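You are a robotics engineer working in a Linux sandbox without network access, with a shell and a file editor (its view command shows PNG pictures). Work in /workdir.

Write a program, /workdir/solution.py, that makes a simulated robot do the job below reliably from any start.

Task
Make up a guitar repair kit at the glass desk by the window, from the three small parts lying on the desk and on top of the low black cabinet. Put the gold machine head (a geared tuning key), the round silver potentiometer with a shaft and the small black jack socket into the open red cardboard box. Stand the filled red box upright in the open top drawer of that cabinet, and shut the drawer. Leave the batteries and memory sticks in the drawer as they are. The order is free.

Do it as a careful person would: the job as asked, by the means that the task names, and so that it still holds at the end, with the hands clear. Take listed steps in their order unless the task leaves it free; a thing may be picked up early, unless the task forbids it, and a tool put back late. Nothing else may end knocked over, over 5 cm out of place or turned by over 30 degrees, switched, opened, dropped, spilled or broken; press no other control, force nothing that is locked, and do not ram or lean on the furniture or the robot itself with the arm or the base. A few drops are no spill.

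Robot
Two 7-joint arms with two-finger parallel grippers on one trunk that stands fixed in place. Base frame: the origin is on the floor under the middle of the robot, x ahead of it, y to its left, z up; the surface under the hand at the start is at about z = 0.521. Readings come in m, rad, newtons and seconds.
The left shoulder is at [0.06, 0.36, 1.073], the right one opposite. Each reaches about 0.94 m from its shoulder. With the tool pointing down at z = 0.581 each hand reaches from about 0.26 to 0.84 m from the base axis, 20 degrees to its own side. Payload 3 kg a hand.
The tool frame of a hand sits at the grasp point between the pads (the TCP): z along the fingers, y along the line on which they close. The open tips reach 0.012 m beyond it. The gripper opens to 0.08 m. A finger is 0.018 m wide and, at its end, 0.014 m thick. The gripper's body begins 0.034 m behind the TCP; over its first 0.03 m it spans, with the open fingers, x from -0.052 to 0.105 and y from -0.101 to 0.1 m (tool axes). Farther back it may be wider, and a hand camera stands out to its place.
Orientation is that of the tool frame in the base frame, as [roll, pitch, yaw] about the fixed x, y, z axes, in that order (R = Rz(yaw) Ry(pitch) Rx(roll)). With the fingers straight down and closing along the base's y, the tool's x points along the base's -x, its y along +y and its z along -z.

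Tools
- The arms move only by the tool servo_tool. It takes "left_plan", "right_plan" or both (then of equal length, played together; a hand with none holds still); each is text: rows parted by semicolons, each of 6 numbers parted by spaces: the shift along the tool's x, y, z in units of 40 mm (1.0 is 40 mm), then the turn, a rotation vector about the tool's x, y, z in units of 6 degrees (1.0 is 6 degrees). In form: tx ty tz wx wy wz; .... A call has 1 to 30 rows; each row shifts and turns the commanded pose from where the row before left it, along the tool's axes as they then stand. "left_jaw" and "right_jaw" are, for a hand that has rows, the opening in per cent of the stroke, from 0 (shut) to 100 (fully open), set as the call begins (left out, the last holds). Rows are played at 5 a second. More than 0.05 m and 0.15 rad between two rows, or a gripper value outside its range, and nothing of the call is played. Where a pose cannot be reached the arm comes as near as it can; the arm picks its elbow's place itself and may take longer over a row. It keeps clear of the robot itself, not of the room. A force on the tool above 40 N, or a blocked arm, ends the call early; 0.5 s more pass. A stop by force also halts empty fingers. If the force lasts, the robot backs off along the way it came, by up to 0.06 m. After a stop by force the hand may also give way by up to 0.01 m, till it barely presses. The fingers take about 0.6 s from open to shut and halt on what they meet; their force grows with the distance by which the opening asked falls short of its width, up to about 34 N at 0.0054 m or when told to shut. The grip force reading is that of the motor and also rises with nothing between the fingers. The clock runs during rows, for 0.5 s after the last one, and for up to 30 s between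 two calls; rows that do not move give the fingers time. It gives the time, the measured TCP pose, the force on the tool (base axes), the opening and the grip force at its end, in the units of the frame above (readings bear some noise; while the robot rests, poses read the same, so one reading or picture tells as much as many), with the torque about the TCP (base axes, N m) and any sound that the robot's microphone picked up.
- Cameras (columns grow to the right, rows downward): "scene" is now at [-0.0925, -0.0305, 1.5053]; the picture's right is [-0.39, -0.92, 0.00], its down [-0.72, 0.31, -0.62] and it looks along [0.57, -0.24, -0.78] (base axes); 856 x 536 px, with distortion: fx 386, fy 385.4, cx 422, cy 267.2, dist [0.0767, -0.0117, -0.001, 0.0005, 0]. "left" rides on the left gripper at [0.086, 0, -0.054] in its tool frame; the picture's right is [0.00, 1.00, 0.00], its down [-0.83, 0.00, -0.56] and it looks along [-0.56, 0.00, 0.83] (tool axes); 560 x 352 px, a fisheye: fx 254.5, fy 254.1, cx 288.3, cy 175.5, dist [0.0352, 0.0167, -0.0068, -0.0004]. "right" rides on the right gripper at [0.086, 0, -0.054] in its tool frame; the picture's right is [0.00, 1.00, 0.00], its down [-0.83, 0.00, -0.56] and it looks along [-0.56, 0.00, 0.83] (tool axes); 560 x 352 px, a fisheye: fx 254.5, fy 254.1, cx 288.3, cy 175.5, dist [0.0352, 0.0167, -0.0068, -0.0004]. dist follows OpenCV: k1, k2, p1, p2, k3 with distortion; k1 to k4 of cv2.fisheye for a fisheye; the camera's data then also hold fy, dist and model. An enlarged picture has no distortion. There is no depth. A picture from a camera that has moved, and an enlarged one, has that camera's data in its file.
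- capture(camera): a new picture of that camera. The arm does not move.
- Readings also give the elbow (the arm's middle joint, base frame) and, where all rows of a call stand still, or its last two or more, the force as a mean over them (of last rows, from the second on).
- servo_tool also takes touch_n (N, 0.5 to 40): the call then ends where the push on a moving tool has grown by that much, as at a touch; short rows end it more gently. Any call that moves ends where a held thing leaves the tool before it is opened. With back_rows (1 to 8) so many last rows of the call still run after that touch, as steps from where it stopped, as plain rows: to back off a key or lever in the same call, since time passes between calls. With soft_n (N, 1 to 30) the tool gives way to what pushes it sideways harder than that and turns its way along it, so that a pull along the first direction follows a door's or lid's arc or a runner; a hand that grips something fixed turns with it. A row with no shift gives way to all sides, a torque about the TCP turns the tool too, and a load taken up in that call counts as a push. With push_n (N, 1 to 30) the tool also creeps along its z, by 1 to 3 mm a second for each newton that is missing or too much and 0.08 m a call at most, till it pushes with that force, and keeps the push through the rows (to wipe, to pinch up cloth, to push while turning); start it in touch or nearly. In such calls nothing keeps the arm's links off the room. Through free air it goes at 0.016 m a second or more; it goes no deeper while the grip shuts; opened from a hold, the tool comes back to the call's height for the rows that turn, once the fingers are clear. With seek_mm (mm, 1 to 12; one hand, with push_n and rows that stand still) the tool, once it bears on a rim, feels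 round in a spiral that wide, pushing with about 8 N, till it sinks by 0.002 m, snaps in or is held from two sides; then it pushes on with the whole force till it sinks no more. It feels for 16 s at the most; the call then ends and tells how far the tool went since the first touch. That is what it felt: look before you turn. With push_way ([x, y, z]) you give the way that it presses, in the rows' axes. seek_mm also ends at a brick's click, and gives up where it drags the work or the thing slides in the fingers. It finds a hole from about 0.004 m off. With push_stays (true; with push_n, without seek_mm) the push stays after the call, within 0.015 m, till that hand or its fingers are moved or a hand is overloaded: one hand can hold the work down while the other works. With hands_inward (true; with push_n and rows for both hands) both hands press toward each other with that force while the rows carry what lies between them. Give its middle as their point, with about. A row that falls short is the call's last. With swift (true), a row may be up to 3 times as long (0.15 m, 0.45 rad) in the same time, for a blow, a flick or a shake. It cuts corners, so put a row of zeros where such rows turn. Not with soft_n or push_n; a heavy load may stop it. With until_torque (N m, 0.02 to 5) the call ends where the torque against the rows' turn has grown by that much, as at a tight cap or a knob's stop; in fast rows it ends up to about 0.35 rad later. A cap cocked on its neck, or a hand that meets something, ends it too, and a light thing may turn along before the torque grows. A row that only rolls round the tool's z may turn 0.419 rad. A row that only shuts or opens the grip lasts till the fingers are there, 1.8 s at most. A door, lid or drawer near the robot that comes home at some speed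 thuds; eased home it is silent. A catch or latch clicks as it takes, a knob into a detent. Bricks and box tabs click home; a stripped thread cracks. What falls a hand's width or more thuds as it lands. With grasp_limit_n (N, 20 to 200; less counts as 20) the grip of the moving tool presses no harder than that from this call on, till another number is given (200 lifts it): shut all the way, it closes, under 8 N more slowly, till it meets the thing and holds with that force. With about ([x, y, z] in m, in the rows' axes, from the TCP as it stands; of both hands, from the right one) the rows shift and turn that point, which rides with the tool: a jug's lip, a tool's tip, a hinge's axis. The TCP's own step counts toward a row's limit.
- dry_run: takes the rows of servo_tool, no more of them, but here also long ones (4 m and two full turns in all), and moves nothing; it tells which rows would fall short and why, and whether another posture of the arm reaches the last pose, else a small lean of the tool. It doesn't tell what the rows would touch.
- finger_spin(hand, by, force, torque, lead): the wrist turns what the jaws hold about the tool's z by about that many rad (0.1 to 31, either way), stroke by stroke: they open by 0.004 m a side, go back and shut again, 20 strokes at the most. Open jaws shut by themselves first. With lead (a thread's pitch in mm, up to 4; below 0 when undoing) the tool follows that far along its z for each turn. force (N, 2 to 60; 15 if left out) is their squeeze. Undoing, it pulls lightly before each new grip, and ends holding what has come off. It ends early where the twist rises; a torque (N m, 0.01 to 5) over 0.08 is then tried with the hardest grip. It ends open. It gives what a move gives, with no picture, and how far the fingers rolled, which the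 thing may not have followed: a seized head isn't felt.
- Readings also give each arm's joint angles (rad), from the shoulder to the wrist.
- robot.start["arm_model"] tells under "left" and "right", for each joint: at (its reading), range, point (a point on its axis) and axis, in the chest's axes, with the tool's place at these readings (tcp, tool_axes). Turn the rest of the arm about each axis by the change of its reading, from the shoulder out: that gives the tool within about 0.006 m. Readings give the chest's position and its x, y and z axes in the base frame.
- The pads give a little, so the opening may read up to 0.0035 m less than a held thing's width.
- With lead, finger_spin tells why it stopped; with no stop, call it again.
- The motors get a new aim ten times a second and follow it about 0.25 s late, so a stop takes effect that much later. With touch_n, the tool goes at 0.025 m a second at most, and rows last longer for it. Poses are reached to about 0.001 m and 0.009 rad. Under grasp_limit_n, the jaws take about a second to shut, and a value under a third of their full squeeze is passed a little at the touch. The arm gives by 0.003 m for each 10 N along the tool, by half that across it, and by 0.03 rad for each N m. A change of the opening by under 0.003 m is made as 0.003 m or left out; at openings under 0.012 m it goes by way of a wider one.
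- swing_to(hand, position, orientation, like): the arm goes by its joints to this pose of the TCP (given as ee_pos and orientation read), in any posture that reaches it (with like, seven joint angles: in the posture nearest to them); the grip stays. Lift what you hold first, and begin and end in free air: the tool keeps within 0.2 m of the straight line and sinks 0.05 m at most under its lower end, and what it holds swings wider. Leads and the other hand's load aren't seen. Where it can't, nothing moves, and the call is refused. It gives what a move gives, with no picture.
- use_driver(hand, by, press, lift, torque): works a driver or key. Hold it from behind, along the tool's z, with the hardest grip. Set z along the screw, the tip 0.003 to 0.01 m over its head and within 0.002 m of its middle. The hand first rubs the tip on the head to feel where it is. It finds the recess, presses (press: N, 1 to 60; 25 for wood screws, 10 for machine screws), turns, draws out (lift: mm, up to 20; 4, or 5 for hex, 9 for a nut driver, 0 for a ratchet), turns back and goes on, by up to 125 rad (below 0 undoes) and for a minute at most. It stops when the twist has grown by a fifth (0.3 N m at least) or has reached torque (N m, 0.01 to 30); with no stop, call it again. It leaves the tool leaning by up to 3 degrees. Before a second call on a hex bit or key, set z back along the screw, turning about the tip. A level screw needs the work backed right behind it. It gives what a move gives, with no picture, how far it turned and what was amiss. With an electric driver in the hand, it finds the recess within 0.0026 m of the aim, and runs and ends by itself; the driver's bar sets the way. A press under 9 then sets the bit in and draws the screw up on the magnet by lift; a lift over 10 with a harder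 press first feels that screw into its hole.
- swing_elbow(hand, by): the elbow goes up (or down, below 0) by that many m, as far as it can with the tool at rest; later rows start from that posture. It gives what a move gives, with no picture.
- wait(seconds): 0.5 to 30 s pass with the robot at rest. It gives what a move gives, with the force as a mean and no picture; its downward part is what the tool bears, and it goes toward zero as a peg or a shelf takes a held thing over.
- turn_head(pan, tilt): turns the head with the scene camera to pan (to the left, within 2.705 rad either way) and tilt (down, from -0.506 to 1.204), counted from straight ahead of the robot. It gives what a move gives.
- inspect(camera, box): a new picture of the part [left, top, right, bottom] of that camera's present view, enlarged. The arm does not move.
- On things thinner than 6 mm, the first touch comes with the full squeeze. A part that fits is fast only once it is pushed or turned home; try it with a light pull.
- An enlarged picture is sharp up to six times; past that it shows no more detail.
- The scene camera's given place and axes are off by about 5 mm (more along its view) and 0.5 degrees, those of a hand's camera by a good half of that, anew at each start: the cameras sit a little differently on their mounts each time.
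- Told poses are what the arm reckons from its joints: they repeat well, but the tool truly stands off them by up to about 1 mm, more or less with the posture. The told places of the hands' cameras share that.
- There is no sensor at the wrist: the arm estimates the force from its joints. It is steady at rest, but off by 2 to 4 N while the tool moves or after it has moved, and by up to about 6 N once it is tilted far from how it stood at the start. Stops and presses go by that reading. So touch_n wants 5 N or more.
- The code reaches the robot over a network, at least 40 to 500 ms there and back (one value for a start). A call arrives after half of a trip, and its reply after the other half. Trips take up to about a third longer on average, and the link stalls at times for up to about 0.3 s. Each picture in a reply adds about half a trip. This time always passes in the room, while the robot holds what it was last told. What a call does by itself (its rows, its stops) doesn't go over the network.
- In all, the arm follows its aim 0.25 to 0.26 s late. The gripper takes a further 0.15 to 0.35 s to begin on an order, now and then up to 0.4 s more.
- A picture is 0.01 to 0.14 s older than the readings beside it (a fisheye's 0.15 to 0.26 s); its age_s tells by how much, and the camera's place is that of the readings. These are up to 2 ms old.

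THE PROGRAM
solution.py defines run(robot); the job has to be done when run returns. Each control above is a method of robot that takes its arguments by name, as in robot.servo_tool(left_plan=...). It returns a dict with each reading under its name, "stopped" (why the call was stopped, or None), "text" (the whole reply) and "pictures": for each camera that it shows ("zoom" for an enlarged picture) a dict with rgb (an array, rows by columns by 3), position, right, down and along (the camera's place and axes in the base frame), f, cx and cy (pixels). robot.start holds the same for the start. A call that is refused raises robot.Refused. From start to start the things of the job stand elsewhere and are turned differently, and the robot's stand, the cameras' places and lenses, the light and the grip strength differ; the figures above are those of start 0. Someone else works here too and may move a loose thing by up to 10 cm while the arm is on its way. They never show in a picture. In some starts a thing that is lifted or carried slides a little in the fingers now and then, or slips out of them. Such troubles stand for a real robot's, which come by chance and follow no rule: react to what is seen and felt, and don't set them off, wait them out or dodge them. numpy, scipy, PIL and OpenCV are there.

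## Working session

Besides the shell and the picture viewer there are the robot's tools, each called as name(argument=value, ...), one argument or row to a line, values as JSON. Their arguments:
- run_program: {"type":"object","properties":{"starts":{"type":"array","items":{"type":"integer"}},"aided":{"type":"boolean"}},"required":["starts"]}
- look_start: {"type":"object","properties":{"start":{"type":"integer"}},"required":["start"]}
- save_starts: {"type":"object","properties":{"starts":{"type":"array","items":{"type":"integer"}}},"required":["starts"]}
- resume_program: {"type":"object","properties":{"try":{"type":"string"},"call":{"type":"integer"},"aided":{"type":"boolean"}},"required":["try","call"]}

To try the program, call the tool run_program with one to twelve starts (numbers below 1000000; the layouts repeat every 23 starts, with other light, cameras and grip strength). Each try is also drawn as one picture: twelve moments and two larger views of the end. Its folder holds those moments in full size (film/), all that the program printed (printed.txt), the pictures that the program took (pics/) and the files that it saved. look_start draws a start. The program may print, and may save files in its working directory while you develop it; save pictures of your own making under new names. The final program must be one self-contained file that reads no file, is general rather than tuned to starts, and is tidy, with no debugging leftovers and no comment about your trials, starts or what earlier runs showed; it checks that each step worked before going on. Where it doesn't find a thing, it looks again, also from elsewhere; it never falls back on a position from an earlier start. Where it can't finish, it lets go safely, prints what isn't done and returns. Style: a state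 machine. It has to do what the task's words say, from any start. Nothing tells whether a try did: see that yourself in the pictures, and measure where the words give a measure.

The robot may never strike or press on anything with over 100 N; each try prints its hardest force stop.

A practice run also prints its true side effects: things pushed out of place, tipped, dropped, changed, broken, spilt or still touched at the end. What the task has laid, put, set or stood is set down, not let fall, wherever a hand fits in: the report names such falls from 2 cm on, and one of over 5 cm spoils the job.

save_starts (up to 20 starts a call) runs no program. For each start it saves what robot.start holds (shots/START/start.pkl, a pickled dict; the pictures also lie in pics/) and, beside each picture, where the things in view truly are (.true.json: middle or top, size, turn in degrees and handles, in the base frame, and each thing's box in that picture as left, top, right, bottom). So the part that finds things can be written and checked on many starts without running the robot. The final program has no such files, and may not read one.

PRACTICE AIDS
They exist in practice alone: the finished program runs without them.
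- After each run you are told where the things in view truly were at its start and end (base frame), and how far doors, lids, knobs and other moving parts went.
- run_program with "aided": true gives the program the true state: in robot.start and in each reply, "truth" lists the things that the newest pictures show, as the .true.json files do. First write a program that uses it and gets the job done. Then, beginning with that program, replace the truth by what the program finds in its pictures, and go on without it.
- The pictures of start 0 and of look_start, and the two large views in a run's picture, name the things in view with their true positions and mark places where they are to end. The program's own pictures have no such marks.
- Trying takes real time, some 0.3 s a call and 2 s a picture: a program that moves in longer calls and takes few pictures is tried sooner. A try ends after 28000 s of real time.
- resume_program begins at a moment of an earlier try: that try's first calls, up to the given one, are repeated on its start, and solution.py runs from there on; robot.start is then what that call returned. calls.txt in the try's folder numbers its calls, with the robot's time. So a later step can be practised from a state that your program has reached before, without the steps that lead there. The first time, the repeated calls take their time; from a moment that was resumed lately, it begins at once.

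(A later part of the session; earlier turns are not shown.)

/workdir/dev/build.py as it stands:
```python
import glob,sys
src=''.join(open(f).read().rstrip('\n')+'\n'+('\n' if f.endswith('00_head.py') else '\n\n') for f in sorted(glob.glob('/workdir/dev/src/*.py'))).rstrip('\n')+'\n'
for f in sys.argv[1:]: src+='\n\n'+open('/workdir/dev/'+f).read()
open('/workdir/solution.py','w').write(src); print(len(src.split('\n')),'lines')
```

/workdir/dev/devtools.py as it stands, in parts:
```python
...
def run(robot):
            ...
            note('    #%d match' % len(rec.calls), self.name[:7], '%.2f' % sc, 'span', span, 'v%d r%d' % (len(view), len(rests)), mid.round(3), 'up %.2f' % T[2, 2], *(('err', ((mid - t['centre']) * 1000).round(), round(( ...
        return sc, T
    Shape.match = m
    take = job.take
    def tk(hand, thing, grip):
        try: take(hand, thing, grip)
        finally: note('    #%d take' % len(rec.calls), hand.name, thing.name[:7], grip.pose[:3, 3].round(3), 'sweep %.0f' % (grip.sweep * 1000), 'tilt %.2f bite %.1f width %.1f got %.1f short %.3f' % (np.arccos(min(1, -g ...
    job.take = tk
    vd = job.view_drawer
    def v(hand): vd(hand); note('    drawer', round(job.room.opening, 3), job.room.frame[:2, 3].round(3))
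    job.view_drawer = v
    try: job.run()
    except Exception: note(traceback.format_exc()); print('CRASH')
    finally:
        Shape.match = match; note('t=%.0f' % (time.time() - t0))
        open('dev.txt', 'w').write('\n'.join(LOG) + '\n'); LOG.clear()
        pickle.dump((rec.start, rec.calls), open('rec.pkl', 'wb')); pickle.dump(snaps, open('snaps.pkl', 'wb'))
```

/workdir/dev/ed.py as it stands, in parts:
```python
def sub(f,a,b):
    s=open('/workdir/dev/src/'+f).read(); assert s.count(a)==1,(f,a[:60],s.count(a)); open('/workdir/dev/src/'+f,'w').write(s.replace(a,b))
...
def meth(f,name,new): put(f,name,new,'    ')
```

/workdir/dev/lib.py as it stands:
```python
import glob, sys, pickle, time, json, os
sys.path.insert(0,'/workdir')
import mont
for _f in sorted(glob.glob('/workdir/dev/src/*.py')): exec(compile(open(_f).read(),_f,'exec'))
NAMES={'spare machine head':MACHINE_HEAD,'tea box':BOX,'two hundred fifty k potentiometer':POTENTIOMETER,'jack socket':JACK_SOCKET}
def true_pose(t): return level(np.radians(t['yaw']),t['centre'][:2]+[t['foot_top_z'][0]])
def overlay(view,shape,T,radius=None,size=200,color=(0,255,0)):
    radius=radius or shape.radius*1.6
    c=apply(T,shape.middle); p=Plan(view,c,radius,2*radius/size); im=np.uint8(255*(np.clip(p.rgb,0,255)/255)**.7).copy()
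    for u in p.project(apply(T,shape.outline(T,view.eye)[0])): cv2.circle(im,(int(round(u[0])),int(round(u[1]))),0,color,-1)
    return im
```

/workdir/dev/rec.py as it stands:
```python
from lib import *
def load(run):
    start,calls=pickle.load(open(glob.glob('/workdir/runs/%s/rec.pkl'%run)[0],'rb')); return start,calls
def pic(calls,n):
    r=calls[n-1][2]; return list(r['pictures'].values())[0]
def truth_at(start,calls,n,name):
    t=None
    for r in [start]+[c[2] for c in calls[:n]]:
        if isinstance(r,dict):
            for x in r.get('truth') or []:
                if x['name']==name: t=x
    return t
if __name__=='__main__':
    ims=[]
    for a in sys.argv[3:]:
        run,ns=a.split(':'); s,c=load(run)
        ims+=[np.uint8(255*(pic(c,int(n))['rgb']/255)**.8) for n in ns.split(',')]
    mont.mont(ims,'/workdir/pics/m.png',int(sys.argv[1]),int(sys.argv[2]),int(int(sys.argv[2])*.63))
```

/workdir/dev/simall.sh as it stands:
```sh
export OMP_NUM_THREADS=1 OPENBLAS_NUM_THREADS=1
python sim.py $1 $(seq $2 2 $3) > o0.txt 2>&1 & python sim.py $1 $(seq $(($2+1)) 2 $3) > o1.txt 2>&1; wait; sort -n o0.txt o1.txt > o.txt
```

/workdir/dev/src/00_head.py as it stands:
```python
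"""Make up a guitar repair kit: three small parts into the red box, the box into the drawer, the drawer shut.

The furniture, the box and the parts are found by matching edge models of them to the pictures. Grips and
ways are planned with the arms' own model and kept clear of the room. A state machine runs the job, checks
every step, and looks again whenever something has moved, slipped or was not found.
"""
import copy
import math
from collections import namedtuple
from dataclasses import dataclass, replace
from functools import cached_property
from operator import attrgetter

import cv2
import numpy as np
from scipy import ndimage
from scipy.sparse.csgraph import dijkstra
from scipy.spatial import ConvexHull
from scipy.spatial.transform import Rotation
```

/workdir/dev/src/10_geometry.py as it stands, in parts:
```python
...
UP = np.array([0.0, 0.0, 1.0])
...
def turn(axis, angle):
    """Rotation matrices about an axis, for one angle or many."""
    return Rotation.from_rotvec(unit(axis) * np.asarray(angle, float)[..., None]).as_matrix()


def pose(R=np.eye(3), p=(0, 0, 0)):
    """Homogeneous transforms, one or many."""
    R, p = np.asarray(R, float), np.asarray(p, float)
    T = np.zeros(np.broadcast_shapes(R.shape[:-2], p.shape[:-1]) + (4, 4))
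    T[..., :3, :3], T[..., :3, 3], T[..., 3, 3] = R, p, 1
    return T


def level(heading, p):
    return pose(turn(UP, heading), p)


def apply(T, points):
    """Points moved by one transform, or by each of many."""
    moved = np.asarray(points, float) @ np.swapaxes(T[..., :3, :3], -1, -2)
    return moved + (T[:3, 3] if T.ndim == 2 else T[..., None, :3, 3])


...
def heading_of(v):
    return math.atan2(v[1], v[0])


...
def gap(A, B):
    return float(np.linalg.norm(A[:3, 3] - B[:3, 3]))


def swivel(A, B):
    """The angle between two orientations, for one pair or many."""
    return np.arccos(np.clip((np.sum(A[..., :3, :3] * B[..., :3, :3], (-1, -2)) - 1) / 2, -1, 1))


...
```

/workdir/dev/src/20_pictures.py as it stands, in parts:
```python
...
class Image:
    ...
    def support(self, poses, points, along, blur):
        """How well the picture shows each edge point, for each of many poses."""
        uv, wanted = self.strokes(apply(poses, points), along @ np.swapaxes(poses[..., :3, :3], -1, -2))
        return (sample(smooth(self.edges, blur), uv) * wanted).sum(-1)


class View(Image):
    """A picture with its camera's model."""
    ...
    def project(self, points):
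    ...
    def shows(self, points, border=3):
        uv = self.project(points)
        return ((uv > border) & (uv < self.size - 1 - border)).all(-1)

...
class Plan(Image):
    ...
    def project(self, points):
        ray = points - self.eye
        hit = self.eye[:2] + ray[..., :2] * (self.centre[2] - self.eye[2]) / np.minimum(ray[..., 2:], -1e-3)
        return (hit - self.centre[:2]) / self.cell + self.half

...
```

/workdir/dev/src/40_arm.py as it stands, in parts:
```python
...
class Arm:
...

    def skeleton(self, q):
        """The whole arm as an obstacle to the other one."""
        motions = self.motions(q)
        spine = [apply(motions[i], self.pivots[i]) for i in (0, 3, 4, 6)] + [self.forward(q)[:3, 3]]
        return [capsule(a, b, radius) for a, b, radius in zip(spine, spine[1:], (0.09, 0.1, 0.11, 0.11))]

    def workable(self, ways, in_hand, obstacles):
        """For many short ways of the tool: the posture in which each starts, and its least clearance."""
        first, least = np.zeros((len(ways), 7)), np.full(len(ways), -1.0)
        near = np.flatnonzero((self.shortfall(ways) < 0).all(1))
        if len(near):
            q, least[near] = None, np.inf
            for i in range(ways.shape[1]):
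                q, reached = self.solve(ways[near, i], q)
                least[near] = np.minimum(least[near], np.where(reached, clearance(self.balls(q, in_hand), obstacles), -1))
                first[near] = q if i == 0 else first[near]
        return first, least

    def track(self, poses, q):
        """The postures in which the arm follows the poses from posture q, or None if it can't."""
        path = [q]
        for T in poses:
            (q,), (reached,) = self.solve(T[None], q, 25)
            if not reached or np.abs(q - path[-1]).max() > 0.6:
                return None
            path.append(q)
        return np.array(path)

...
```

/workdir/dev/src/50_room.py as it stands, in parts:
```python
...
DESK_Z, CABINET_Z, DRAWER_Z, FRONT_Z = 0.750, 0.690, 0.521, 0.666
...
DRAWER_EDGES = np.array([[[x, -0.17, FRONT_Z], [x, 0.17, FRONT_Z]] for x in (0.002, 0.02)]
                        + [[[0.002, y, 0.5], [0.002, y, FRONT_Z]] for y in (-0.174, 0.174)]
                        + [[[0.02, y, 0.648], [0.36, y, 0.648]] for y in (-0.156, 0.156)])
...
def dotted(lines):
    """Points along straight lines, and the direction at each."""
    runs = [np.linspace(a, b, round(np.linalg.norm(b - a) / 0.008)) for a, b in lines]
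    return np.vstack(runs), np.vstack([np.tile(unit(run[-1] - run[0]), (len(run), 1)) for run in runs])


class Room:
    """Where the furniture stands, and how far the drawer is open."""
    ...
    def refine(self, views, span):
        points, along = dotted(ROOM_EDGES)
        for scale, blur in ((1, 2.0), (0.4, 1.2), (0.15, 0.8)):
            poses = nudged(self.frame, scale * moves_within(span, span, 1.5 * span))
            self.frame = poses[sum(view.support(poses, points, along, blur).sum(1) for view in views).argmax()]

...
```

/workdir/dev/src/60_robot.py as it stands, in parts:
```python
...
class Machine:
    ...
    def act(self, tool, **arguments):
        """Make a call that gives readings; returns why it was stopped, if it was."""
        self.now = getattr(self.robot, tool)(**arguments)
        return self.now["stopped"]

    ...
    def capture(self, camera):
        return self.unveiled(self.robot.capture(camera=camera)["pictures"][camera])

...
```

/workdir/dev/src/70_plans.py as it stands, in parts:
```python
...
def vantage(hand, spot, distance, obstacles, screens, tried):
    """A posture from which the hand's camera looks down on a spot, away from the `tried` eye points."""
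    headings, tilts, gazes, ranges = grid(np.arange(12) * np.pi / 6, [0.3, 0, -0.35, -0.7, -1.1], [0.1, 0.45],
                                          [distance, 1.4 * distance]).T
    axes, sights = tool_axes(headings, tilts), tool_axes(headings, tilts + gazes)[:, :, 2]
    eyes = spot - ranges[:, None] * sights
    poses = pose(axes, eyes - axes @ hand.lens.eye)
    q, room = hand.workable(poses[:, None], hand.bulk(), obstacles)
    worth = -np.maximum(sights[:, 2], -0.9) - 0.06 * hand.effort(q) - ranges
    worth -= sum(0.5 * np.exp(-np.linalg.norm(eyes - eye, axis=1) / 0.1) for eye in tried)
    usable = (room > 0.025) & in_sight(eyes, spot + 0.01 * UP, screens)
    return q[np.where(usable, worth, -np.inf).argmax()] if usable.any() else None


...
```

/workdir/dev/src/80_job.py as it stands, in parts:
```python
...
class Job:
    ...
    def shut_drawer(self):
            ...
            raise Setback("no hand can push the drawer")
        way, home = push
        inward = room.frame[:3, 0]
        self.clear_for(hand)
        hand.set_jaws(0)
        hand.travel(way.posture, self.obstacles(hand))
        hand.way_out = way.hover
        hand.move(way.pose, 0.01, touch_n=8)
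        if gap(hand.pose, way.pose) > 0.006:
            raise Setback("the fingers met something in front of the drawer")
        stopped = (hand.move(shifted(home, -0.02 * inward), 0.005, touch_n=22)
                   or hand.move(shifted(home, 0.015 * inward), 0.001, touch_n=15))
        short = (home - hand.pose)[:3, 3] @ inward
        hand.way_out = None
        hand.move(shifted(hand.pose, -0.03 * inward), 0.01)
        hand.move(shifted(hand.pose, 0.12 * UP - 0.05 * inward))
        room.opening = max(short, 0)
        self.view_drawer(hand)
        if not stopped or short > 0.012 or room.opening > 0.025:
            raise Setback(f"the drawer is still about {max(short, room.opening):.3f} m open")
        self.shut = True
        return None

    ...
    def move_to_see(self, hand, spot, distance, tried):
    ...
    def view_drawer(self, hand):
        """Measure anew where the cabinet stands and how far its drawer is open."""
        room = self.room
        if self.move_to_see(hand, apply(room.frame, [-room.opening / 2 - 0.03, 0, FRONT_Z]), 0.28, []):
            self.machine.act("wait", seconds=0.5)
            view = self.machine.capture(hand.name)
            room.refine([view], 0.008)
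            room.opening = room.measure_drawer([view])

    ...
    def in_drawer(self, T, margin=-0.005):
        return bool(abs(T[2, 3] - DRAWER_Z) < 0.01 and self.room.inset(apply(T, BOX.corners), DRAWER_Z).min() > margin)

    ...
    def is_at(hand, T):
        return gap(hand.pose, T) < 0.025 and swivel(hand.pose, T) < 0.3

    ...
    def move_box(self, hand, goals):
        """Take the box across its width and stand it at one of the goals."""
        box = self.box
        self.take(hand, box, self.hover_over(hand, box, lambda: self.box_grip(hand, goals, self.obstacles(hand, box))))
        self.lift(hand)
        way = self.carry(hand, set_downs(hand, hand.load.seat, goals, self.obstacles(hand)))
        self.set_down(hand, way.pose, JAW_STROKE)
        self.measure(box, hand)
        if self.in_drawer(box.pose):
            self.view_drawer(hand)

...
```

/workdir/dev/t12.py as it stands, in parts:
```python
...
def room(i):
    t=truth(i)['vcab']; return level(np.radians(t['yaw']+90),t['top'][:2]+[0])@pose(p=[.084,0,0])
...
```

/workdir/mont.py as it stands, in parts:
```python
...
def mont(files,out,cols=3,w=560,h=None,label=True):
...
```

```bash
cd /workdir/dev; export OMP_NUM_THREADS=1 OPENBLAS_NUM_THREADS=1; cat > t35.py <<'E'
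from rec import *
ims=[]
for run in sys.argv[1:]:
    d='/workdir/runs/'+run; s,c=load(run); snaps=pickle.load(open(d+'/snaps.pkl','rb'))
    i=[i for i,x in enumerate(snaps) if x[1]=='shut_drawer'][0]
    n=snaps[i][0]; room=Room.__new__(Room); vars(room).update(snaps[i][2])
    while c[n-1][0]!='capture': n-=1
    t=[x for r in [s]+[k[2] for k in c[:n]] if isinstance(r,dict) for x in r.get('truth') or [] if 'drawer' in x['name']]
    print(run,room.opening,snaps[1][2]['opening'],t[-1].get('now'),t[-1]['centre'],room.frame[:2,3])
    v=View(pic(c,n)); K=2
    im=cv2.resize(np.uint8(255*(v.rgb/255)**.55),None,fx=K,fy=K,interpolation=cv2.INTER_CUBIC)
    points, along = dotted(DRAWER_EDGES)
    for op,col in ((t[-1]['now'],(0,255,0)),):
        P=points[points[:,0]-op<0.003]
        for u in v.project(apply(room.frame@pose(p=[-op,0,0]),P)): cv2.circle(im,tuple(int(round((x+.5)*K-.5)) for x in u),1,col,-1)
    ims.append(im)
mont.mont(ims,'/workdir/pics/m.png',2,900,566)
E
python t35.py 016_start23 015_start35 015_start36 015_start37; python - <<'E'
import json,glob
o=[]
for f in sorted(glob.glob('/workdir/shots/*/pics/*scene*.true.json')):
    t=json.load(open(f)); t=t if isinstance(t,list) else list(t.values())[0]
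    o+=[x.get('now') for x in t if 'drawer' in x['name']]
print(o)
E
```

```text
016_start23 0.268 0.296 0.3 [0.52, -0.488, 0.563] [ 0.65933333 -0.48333333]
015_start35 0.266 0.302 0.2998 [0.52, -0.438, 0.563] [ 0.66026667 -0.43226667]
015_start36 0.3 0.302 0.2999 [0.52, -0.388, 0.563] [ 0.66293333 -0.387     ]
015_start37 0.268 0.296 0.2997 [0.57, -0.438, 0.563] [ 0.71153333 -0.44066667]Traceback (most recent call last):
  File "<stdin>", line 5, in <module>
TypeError: 'float' object is not iterable
```

View /workdir/pics/m.png

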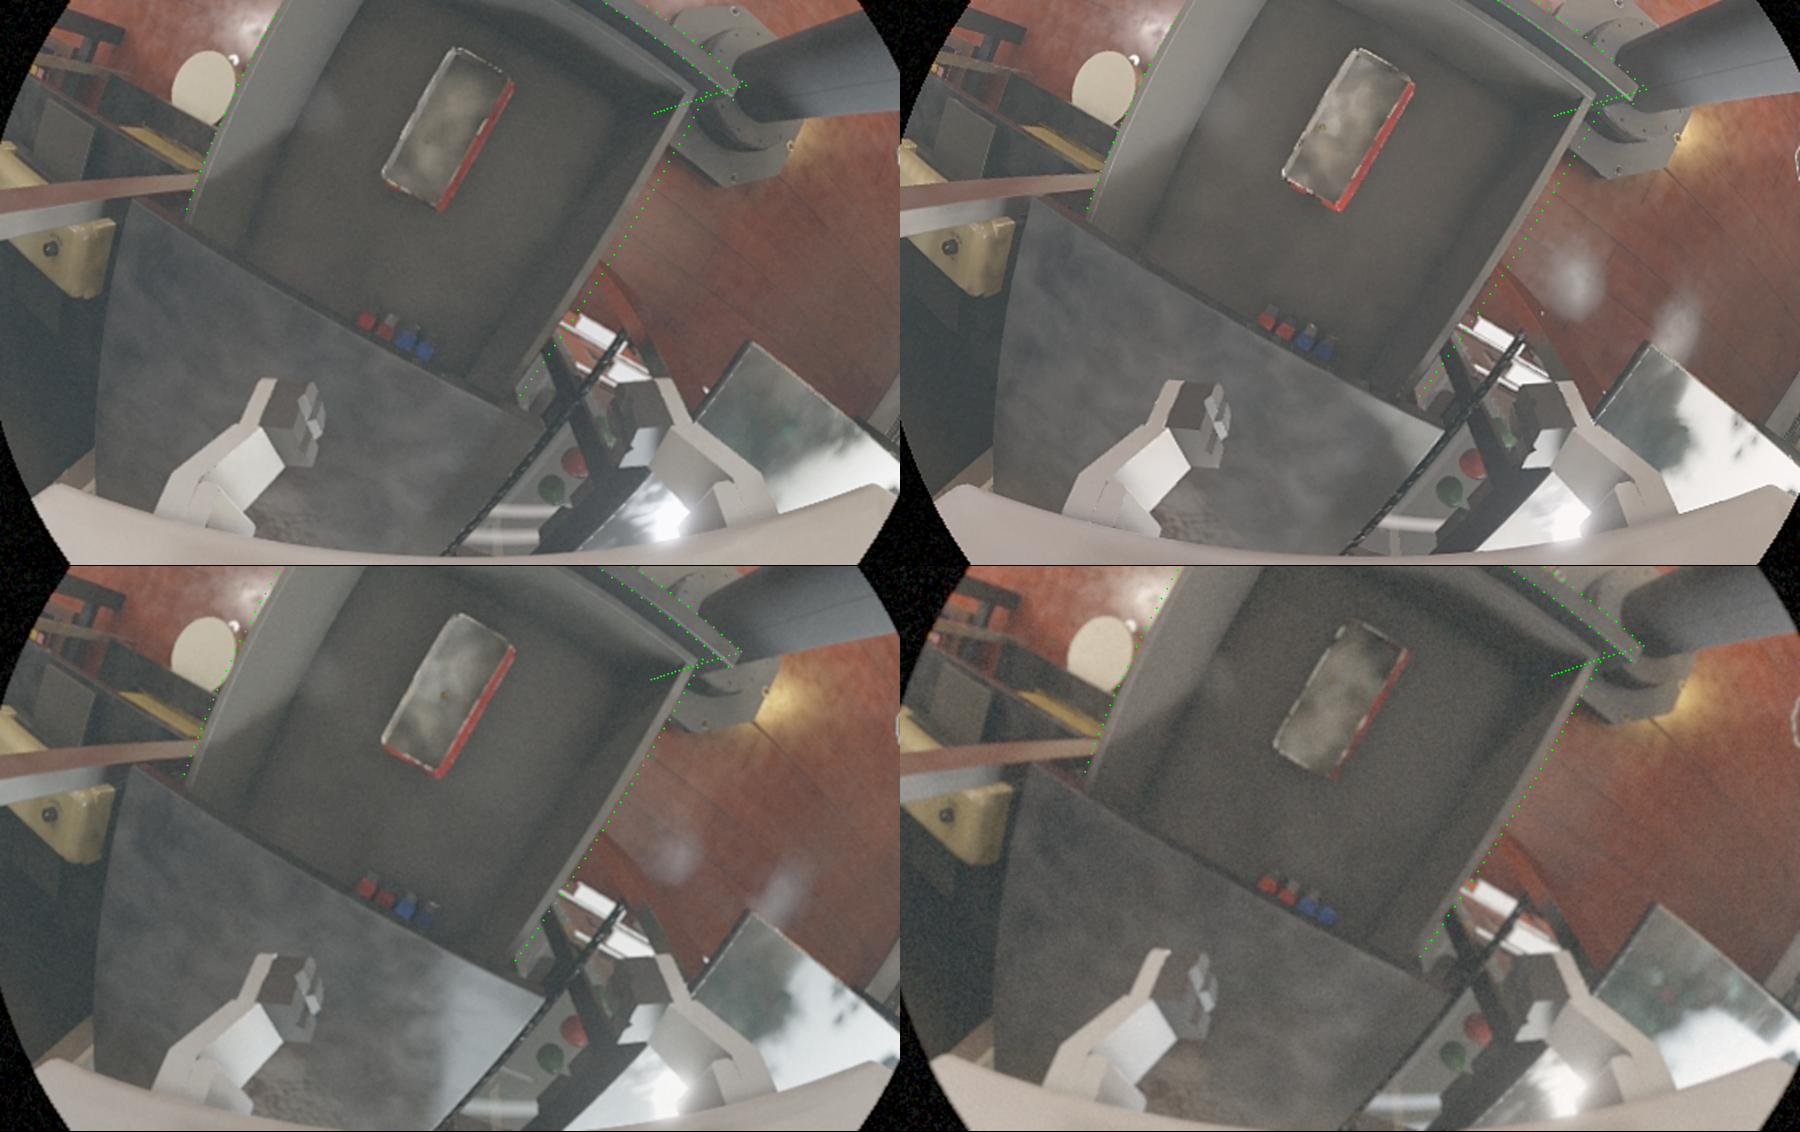

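```bash
cd /workdir/dev; export OMP_NUM_THREADS=1 OPENBLAS_NUM_THREADS=1; cat > t36.py <<'E'
from rec import *
xs=np.arange(-0.01,0.06,0.002); tot=[]
for d in sorted(glob.glob('/workdir/runs/01[156]_*')):
    run=os.path.basename(d); s,c=load(run); snaps=pickle.load(open(d+'/snaps.pkl','rb'))
    room=Room.__new__(Room); vars(room).update(snaps[1][2])
    t=[x for r in [s]+[k[2] for k in c] if isinstance(r,dict) for x in r.get('truth') or [] if 'drawer' in x['name']][0]
    i=[i for i,x in enumerate(snaps) if x[1]=='shut_drawer'][0]
    n=snaps[i][0]
    while c[n-1][0]!='capture': n-=1
    v=View(pic(c,n))
    h=np.radians(round(np.degrees(heading_of(room.frame[:,0]))/5)*5)
    F=level(h,np.r_[t['centre'][:2],0])@pose(p=[t['now']-0.16+0.002,0,0])
    print(run,t['now'],round(room.opening,3),(np.linalg.inv(F)@room.frame)[:2,3].round(3),round(np.degrees(heading_of(room.frame[:,0])),1), round(snaps[i][2]['opening'],3),(np.linalg.inv(F)@snaps[i][2]['frame'])[:2,3].round(3))
    P,A=dotted(np.array([[[0,-.14,.648],[0,.14,.648]]]))
    if abs(h)<0.01: tot.append(v.support(F@pose(p=np.c_[xs-0.3,0*xs,0*xs]),P,A,0.8).sum(1))
print(np.c_[xs*1000,np.mean(tot,0)].round(1).T)
E
python t36.py
```

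```text
011_start16 0.3 0.298 [0.002 0.002] 45.0 0.318 [0.003 0.004]
011_start18 0.3 0.298 [0.    0.002] 0.0 0.298 [0.001 0.001]
011_start19 0.3 0.3 [-0.     0.007] 0.4 0.304 [0.001 0.002]
011_start20 0.3 0.302 [0.004 0.003] 0.3 0.274 [0.004 0.001]
011_start5 0.3 0.296 [-0.004  0.002] -0.1 0.284 [-0.    -0.001]
011_start7 0.3 0.302 [0.    0.002] -0.4 0.3 [0.002 0.   ]
015_start33 0.3 0.298 [-0.001 -0.003] 0.4 0.268 [0.001 0.001]
015_start34 0.3 0.298 [0.002 0.   ] 0.2 0.296 [0.002 0.001]
015_start35 0.3 0.302 [-0.001  0.004] -0.1 0.266 [-0.002  0.006]
015_start36 0.3 0.302 [-0.001  0.003] -0.1 0.3 [0.001 0.001]
015_start37 0.3 0.296 [ 0.001 -0.002] 0.0 0.268 [-0.    -0.003]
015_start38 0.3 0.298 [ 0.002 -0.   ] 0.3 0.27 [0.005 0.004]
015_start39 0.3 0.302 [-0.006 -0.003] 45.0 0.302 [-0.001 -0.002]
015_start40 0.3 0.282 [-0.003  0.011] -0.5 0.268 [-0.001 -0.001]
015_start44 0.3 0.292 [-0.005  0.014] -0.3 0.29 [-0.005  0.002]
015_start45 0.3 0.298 [-0.002 -0.002] 44.6 0.284 [ 0.001 -0.001]
016_start23 0.3 0.296 [-0.005  0.004] 0.0 0.268 [-0.003  0.005]
016_start27 0.3 0.296 [0.006 0.002] 0.5 0.302 [0.005 0.002]
016_start36 0.3 0.302 [-0.001  0.003] -0.1 0.3 [0.001 0.001]
016_start41 0.3 0.29 [-0.     0.002] 0.0 0.272 [ 0.002 -0.   ]
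[[-10.   -8.   -6.   -4.   -2.    0.    2.    4.    6.    8.   10.   12.
   14.   16.   18.   20.   22.   24.   26.   28.   30.   32.   34.   36.
   38.   40.   42.   44.   46.   48.   50.   52.   54.   56.   58. ]
 [  1.3   2.    2.1   1.8   1.9   2.1   1.8   1.5   1.8   2.5   3.1   2.8
    2.3   2.6   3.1   3.6   5.    6.3   6.7   5.6   4.3   3.8   3.8   3.4
    3.4   4.1   4.9   5.2   5.    3.8   2.4   1.7   1.    0.7   0.8]]
```

```bash
cd /workdir/dev; export OMP_NUM_THREADS=1 OPENBLAS_NUM_THREADS=1; python - <<'E'
from ed import *
meth('50_room.py','measure_drawer','''
    def measure_drawer(self, views, felt=None):
        """The opening that fits the views best; one near the `felt` opening counts for more."""
        points, along = dotted(DRAWER_EDGES)
        openings = np.arange(0, 0.36, 0.002)
        poses = self.frame @ pose(p=openings[:, None] * [-1, 0, 0])
        support = sum(view.support(poses, points, along, 0.8) for view in views) - 0.04 * len(views)
        scores = (support * (points[:, 0] - openings[:, None] < 0.003)).sum(1)
        if felt is not None:
            scores[np.abs(openings - felt) < 0.02] *= 1.6
        return float(openings[scores.argmax()])
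''')
meth('80_job.py','view_drawer','''
    def view_cabinet(self, hand):
        """Measure anew where the cabinet stands; gives the views taken."""
        room = self.room
        if not self.move_to_see(hand, apply(room.frame, [-0.03, 0, FRONT_Z]), 0.28, []):
            return []
        self.machine.act("wait", seconds=0.5)
        views = [self.machine.capture(hand.name)]
        room.refine(views, 0.008)
        return views
''')
sub('80_job.py','''        if self.in_drawer(box.pose):
            self.view_drawer(hand)''','''        if self.in_drawer(box.pose):
            self.view_cabinet(hand)''')
sub('80_job.py','''        if gap(hand.pose, way.pose) > 0.006:
            raise''','''        if gap(hand.pose, way.pose) > 0.006:
            room.opening += 0.02
            raise''')
sub('80_job.py','0.015 * inward), 0.001, touch_n=15','0.015 * inward), 0.0005, touch_n=15')
sub('80_job.py','''        self.view_drawer(hand)
        if not stopped''','''        views = self.view_cabinet(hand)
        if views:
            room.opening = room.measure_drawer(views, felt=room.opening)
        if not stopped''')
sub('80_job.py','''        return gap(hand.pose, T) < 0.025 and swivel(hand.pose, T) < 0.3''','''        return gap(hand.pose, T) < 0.025 and swivel(hand.pose, T) < 0.3 and hand.track([T], hand.joints) is not None''')
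sub('40_arm.py','''                least[near] = np.minimum(least[near], np.where(reached, clearance''','''                reached &= self.roll_left(q) > 0.1
                least[near] = np.minimum(least[near], np.where(reached, clearance''')
sub('40_arm.py','''            if not reached or np.abs(q - path[-1]).max() > 0.6:''','''            if not reached or np.abs(q - path[-1]).max() > 0.6 or self.roll_left(q) <= 0:''')
sub('40_arm.py','''    def skeleton(self, q):''','''    def roll_left(self, q):
        """How far the wrist can still roll before it comes to an end."""
        return np.minimum(q[..., 6] - self.low[6], self.high[6] - q[..., 6])

    def skeleton(self, q):''')
sub('70_plans.py','''    worth -= sum(0.5 * np.exp''','''    surroundings = spot + turn(UP, np.arange(12) * np.pi / 6) @ [distance / 2, 0, 0]
    worth += 0.3 * hand.lens.shows(apply(np.linalg.inv(poses), surroundings)).mean(1)
    worth -= sum(0.5 * np.exp''')
E
sed -i 's/vd = job.view_drawer/vd = job.view_cabinet/; s/def v(hand): vd(hand); note(.    drawer., round(job.room.opening, 3), job.room.frame\[:2, 3\].round(3))/def v(hand): r = vd(hand); note("    drawer", round(job.room.opening, 3), job.room.frame[:2, 3].round(3), r and job.room.measure_drawer(r)); return r/; s/job.view_drawer = v/job.view_cabinet = v/' devtools.py; grep -n "view_" devtools.py; cat sim.py
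```

```text
52:    vd = job.view_cabinet
54:    job.view_cabinet = v
"""kinematic stand-in: python sim.py mode seeds...   mode: 0 true layouts calm, 1 + troubles, 2 mixed layouts + troubles"""
from t20 import *
import io, contextlib, traceback
RoomInit=Room.__init__
class Sim:
    Refused=RuntimeError
    def __init__(s,seed,mode):
        s.rng=rng=np.random.default_rng(seed); i=seed%23; j=setup(i); s.start=j.machine.now; s.now=dict(s.start); s.room=j.room; s.mode=mode
        s.arms={h.name:h for h in j.hands}; s.q={n:h.joints for n,h in s.arms.items()}; s.T={t.shape:t.pose for t in (j.box,*j.parts)}
        s.held={n:None for n in s.q}; s.jaw={n:.08 for n in s.q}; s.log=[]; s.inside={}; s.calls=0; s.bad=[]
        for h in s.arms.values(): h.low,h.high=h.low-.04,h.high+.04
        if mode==2:
            for sh in s.T:
                for _ in range(200):
                    o=setup(rng.integers(23)); t=[t for t in (o.box,*o.parts) if t.shape is sh][0]
                    T=level(rng.uniform(0,6.3),apply(s.room.frame,o.room.local(t.pose[:3,3])+[*rng.normal(0,.02,2),0]))
                    if s.fits(sh,T): s.T[sh]=T; break
        s.moves=(mode>0)*rng.integers(0,3); s.slips=(mode>0)*rng.integers(0,2); s.slip_at=None
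    def thing(s,sh,T=None):
        t=Thing(sh); t.found_at(s.T[sh] if T is None else T); return t
    def fits(s,sh,T):
        P=np.insert(apply(T,sh.points[::6]),3,0,axis=1)
        return s.room.inset(P[:,:3],T[2,3]).min()>.004 and clearance(P,s.room.fixtures()+[s.thing(o).obstacle() for o in s.T if o is not sh and o not in s.inside])>.02 and min(np.linalg.norm(T[:3,3]+.035*UP-h.shoulder) for h in s.arms.values())<(.9 if sh is BOX else .945)
    def reply(s,stopped=None):
        s.calls+=1
        for n,h in s.arms.items():
            T=h.forward(s.q[n]); s.now=dict(s.now,**{n+'_ee_pos':T[:3,3],n+'_orientation':Rotation.from_matrix(T[:3,:3]).as_euler('xyz'),n+'_joint angles':s.q[n],n+'_grip_width':s.jaw[n],'stopped':stopped})
        return s.now
    def wait(s,**k): return s.reply()
    def put(s,sh,T):
        s.T[sh]=T
        if sh is BOX:
            for o,rel in s.inside.items(): s.T[o]=T@rel
    def go(s,n,q,what):
        h=s.arms[n]; s.q[n]=q; T=h.forward(q)
        if s.held[n]: s.put(s.held[n][0],T@s.held[n][1])
        o='left' if n=='right' else 'right'
        obs=s.room.fixtures()+s.room.furniture()+s.room.drawer()[1:]+[(s.T[BOX]@f,a,b) for f,a,b in BOX_WALLS]*(not s.held[n] or s.held[n][0] is not BOX)*bool(s.jaw[n]<.06)
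        B=h.balls(q,hand_balls(s.jaw[n])); c=clearance(B,obs)
        if c<-.0035: s.bad.append('hit%d(%s %.0f #%d)'%(np.argmin([clearance(B,[x]) for x in obs]),what,c*1e3,s.calls))
        return T
    def swing_to(s,hand,position,orientation,like):
        for q in np.linspace(s.q[hand],like,5)[1:]: s.go(hand,q,'swing')
        return s.reply()
    def release(s,n):
        sh=s.held[n][0]; s.held[n]=None; T=s.T[sh]; mid=apply(T,sh.middle); low=apply(T,sh.corners)[:,2].min(); rel=apply(np.linalg.inv(s.T[BOX]),mid)
        if sh is not BOX and (np.abs(rel[:2])<RIM).all(): s.inside[sh]=np.linalg.inv(s.T[BOX])@T; return
        u=s.room.under(mid); s.log.append('fall %.0f'%((low-u[2])*1e3))
        if s.room.inset(u,u[2])<0: s.bad.append('floor'); u[2]=0
        s.put(sh,level(heading_of(T[:,0]),u)@(sh.rests[s.rng.integers(len(sh.rests))] if sh is not BOX and (low-u[2]>.04 or T[2,2]<.8) else sh.rests[0]))
    def servo_tool(s,touch_n=None,grasp_limit_n=None,**k):
        n='left' if 'left_plan' in k else 'right'; h=s.arms[n]; T=h.forward(s.q[n])
        if n+'_jaw' in k:
            want=k[n+'_jaw']*.0008
            if s.held[n] and want>s.jaw[n]: s.release(n)
            if want<s.jaw[n]-.004 and not s.held[n]:
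                for sh in s.T:
                    if sh in s.inside: continue
                    M=np.linalg.inv(s.T[sh])@T; a,b=sh.crossing(apply(M,grid(np.linspace(-.009,.009,10),[0],np.linspace(-.012,.011,12))),M[:3,1])
                    a,b=a.min(),b.max()
                    if b-a>want and a>-s.jaw[n]/2-.002 and b<s.jaw[n]/2+.002:
                        s.put(sh,shifted(s.T[sh],-(a+b)/2*T[:3,1])); s.held[n]=(sh,np.linalg.inv(T)@s.T[sh]); want=b-a
                        s.slip_at=s.rng.integers(5,30) if s.slips and s.rng.random()<.4 else None
            if not s.held[n] or want>0: s.jaw[n]=want
        if touch_n==8 and s.moves and s.jaw[n]>.01 and s.rng.random()<.4:
            sh=min((x for x in s.T if x not in s.inside),key=lambda x:gap(s.T[x],T))
            for _ in range(20):
                a=s.rng.uniform(0,6.3); N=nudged(s.T[sh],np.array([[*(s.rng.uniform(.05,.1)*np.array([np.cos(a),np.sin(a)])),s.rng.normal(0,.2)]]))[0]
                if s.fits(sh,N): s.put(sh,N); s.moves-=1; s.log.append('moved '+sh.name); break
        for row in k[n+'_plan'].split(';'):
            r=np.array(row.split(),float); assert np.linalg.norm(r[:3])<=1.25 and np.linalg.norm(r[3:])*6<8.59,row
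            T=T@pose(Rotation.from_rotvec(r[3:]*6,degrees=True).as_matrix(),r[:3]*.04); q0=s.q[n]; N=s.go(n,h.solve(T[None],q0,20)[0][0],'servo')
            if s.held[n]:
                sh=s.held[n][0]; C=apply(s.T[sh],sh.corners); u=s.room.under(C.mean(0))
                if C[:,2].min()<u[2]-.0015 and r[:3].any() and s.room.inset(u,u[2])>0:
                    if not touch_n: s.bad.append('ram#%d'%s.calls)
                    s.go(n,q0,'servo'); return s.reply('touch')
                if s.slip_at is not None and not touch_n:
                    s.slip_at-=1
                    if s.slip_at<0: s.slips-=1; s.slip_at=None; s.log.append('slip '+sh.name); s.release(n); s.jaw[n]=0; return s.reply('left')
            elif s.jaw[n]==0 and touch_n:
                p=s.room.local(N[:3,3])
                if p[2]<FRONT_Z and -p[0]-.011<s.room.opening and -p[0]>s.room.opening-.03:
                    new=max(0,-p[0]-.011)
                    if abs(s.T[BOX][2,3]-DRAWER_Z)<.01: s.put(BOX,shifted(s.T[BOX],(s.room.opening-new)*s.room.frame[:3,0]))
                    s.room.opening=new
                    if new==0: return s.reply('touch')
        return s.reply()
def play(seed,mode,verbose=False):
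    s=Sim(seed,mode); rng=s.rng; steps=[]
    def init(self,views): self.frame=nudged(s.room.frame,rng.normal(0,[.004,.004,.004])[None])[0]; self.lead=2; self.opening=.3+rng.normal(0,.005)
    Room.__init__=init; Room.refine=lambda *a:None; Room.measure_drawer=lambda *a:max(0,s.room.opening+rng.normal(0,.004))
    Machine.unveiled=lambda self,p:None
    Machine.capture=lambda self,c:[h for h in self.hands if h.name==c][0].camera()
    Machine.picture_of=lambda self,c,r,hand=None:hand.camera() if hand else self.head
    job=Job(s); bias=rng.normal(0,.008,3)*[1,1,0]
    def see(sh,view,spot,span):
        T=s.T[sh]; mid=apply(T,sh.middle); head=view is job.machine.head
        screens=s.room.fixtures()+s.room.furniture()[:1]*int(mid[2]<.74)+([s.thing(BOX).obstacle()] if sh is not BOX else [])
        if sh in s.inside or np.abs(mid-spot)[:2].max()>span or abs(apply(T,sh.corners)[:,2].min()-spot[2])>.02 or not (head or view.shows(mid)) or not in_sight(view.eye,mid+.005*UP,screens)[0]: return .03,level(0,spot)
        return .3,nudged(T,np.r_[bias[:2]*head+rng.normal(0,.0015,2),rng.normal(0,.02)][None])[0]
    Shape.match=lambda self,views,spot,span,rests:max((see(self,v,spot,span) for v in views),key=lambda x:x[0])
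    Job.sightings=lambda self,wanted,view,centre:[Sighting(*see(t.shape,view,centre,self.room.tile),t) for t in wanted]
    for name in 'search stage_box pick_part draw_nearer put_part stow_box shut_drawer'.split():
        def wrap(name=name,f=getattr(job,name)):
            def g(): steps.append({'pick_part':'pick','stage_box':'STAGE','stow_box':'stow'}.get(name,name[:4])+(':'+job.hand.name[0]+(job.part.name[0] if name=='pick_part' else '') if name in('pick_part','stage_box','stow_box') else '')); return f()
            g.__name__=name; setattr(job,name,g)
        wrap()
    out=io.StringIO(); t=time.time()
    with contextlib.redirect_stdout(out):
        try: job.run()
        except Exception: print(traceback.format_exc()[-700:])
    ok=len(s.inside)==3 and s.room.opening==0 and abs(s.T[BOX][2,3]-DRAWER_Z)<.01
    lines=[l for l in out.getvalue().strip().split('\n') if not l.startswith('The kit') and 'slipped' not in l and 'missed' not in l]
    falls=[l for l in s.log if not l.startswith('fall') or abs(int(l[5:]))>8]
    print(seed,'ok' if ok else 'FAIL',f'{time.time()-t:.0f}s',' '.join(x for x in steps if x not in('put_','revi','shut','sear')),falls or '',s.bad[:3] or '',list(dict.fromkeys(lines)) or '',flush=True)
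    return s,job
if __name__=='__main__':
    for a in sys.argv[2:]: play(int(a),int(sys.argv[1]))
```

```bash
cd /workdir/dev; sed -i 's/Room.measure_drawer=lambda \*a:/Room.measure_drawer=lambda *a,**k:/' sim.py; time bash simall.sh 0 0 22; cut -c1-260 o.txt
```

```text
0 ok 11s pick:lj pick:lp pick:rm stow:r   
1 ok 12s STAGE:l pick:lj pick:lp pick:rm stow:r   
2 ok 12s STAGE:l pick:lj pick:lp pick:rm stow:r   
3 ok 15s pick:lj STAGE:r pick:lp pick:rm stow:r   
4 ok 13s pick:lj pick:lp pick:rm stow:r   
5 ok 14s pick:lj pick:lp pick:rm draw pick:rm stow:r   
6 ok 13s STAGE:r pick:lj pick:lp pick:rm stow:r   
7 ok 10s pick:lj pick:lp stow:r pick:rm   
8 ok 14s STAGE:l pick:lj pick:lp pick:rm stow:r   
9 ok 15s pick:lj pick:lp stow:r pick:rm draw pick:rm   
10 ok 10s pick:lj pick:lp pick:rm stow:r   
11 ok 14s STAGE:l pick:lj pick:lp pick:rm draw pick:rm stow:r   
12 ok 12s pick:lj pick:lp pick:rm stow:r   
13 ok 11s pick:lj pick:lp pick:rm stow:r   
14 ok 13s STAGE:r pick:lj pick:lp pick:rm stow:r   
15 ok 14s STAGE:l pick:lj pick:lp pick:rm stow:r   
16 ok 19s pick:lj pick:lp STAGE:l pick:lm draw pick:lm stow:l   
17 ok 10s pick:lj pick:lp pick:rm stow:r   
18 ok 11s pick:lj pick:lp pick:rm stow:r   
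19 ok 13s STAGE:l pick:lj pick:lp draw pick:lp stow:r pick:rm   
20 ok 14s STAGE:r pick:lj pick:lp pick:rm draw pick:rm stow:r   
21 ok 13s STAGE:r pick:lj pick:lp pick:rm stow:r   
22 ok 17s pick:lj pick:lp pick:lm stow:l   
real	2m40.110s
user	4m44.775s
sys	0m12.785s
```

```bash
cd /workdir/dev; python build.py devtools.py; cat ../summ.py
```

```text
1789 lines
import pickle, json, numpy as np, sys
def truth(i):
    T={}
    for c in ['scene','left','right']:
        for t in json.load(open(f'shots/{i}/pics/000_{c}.true.json'))['things']:
            T.setdefault(t['name'],dict(t,cams=''))
    return T
if __name__=='__main__':
  for i in range(23):
    s=pickle.load(open(f'shots/{i}/start.pkl','rb'))
    T=truth(i)
    o=np.array(T['vcab']['top'][:2]); a=np.radians(T['vcab']['yaw']+90)
    R=np.array([[np.cos(a),-np.sin(a)],[np.sin(a),np.cos(a)]])
    out=f'{i:2d} o={o} a={np.degrees(a):.0f} '
    for n in ['spare machine head','tea box','two hundred fifty k potentiometer','jack socket']:
        if n in T:
            p=R.T@(np.array(T[n]['centre'][:2])-o)
            out+=f"| {p[0]:.3f} {p[1]:.3f} {T[n]['yaw']-np.degrees(a):.0f} "
    print(out)
```

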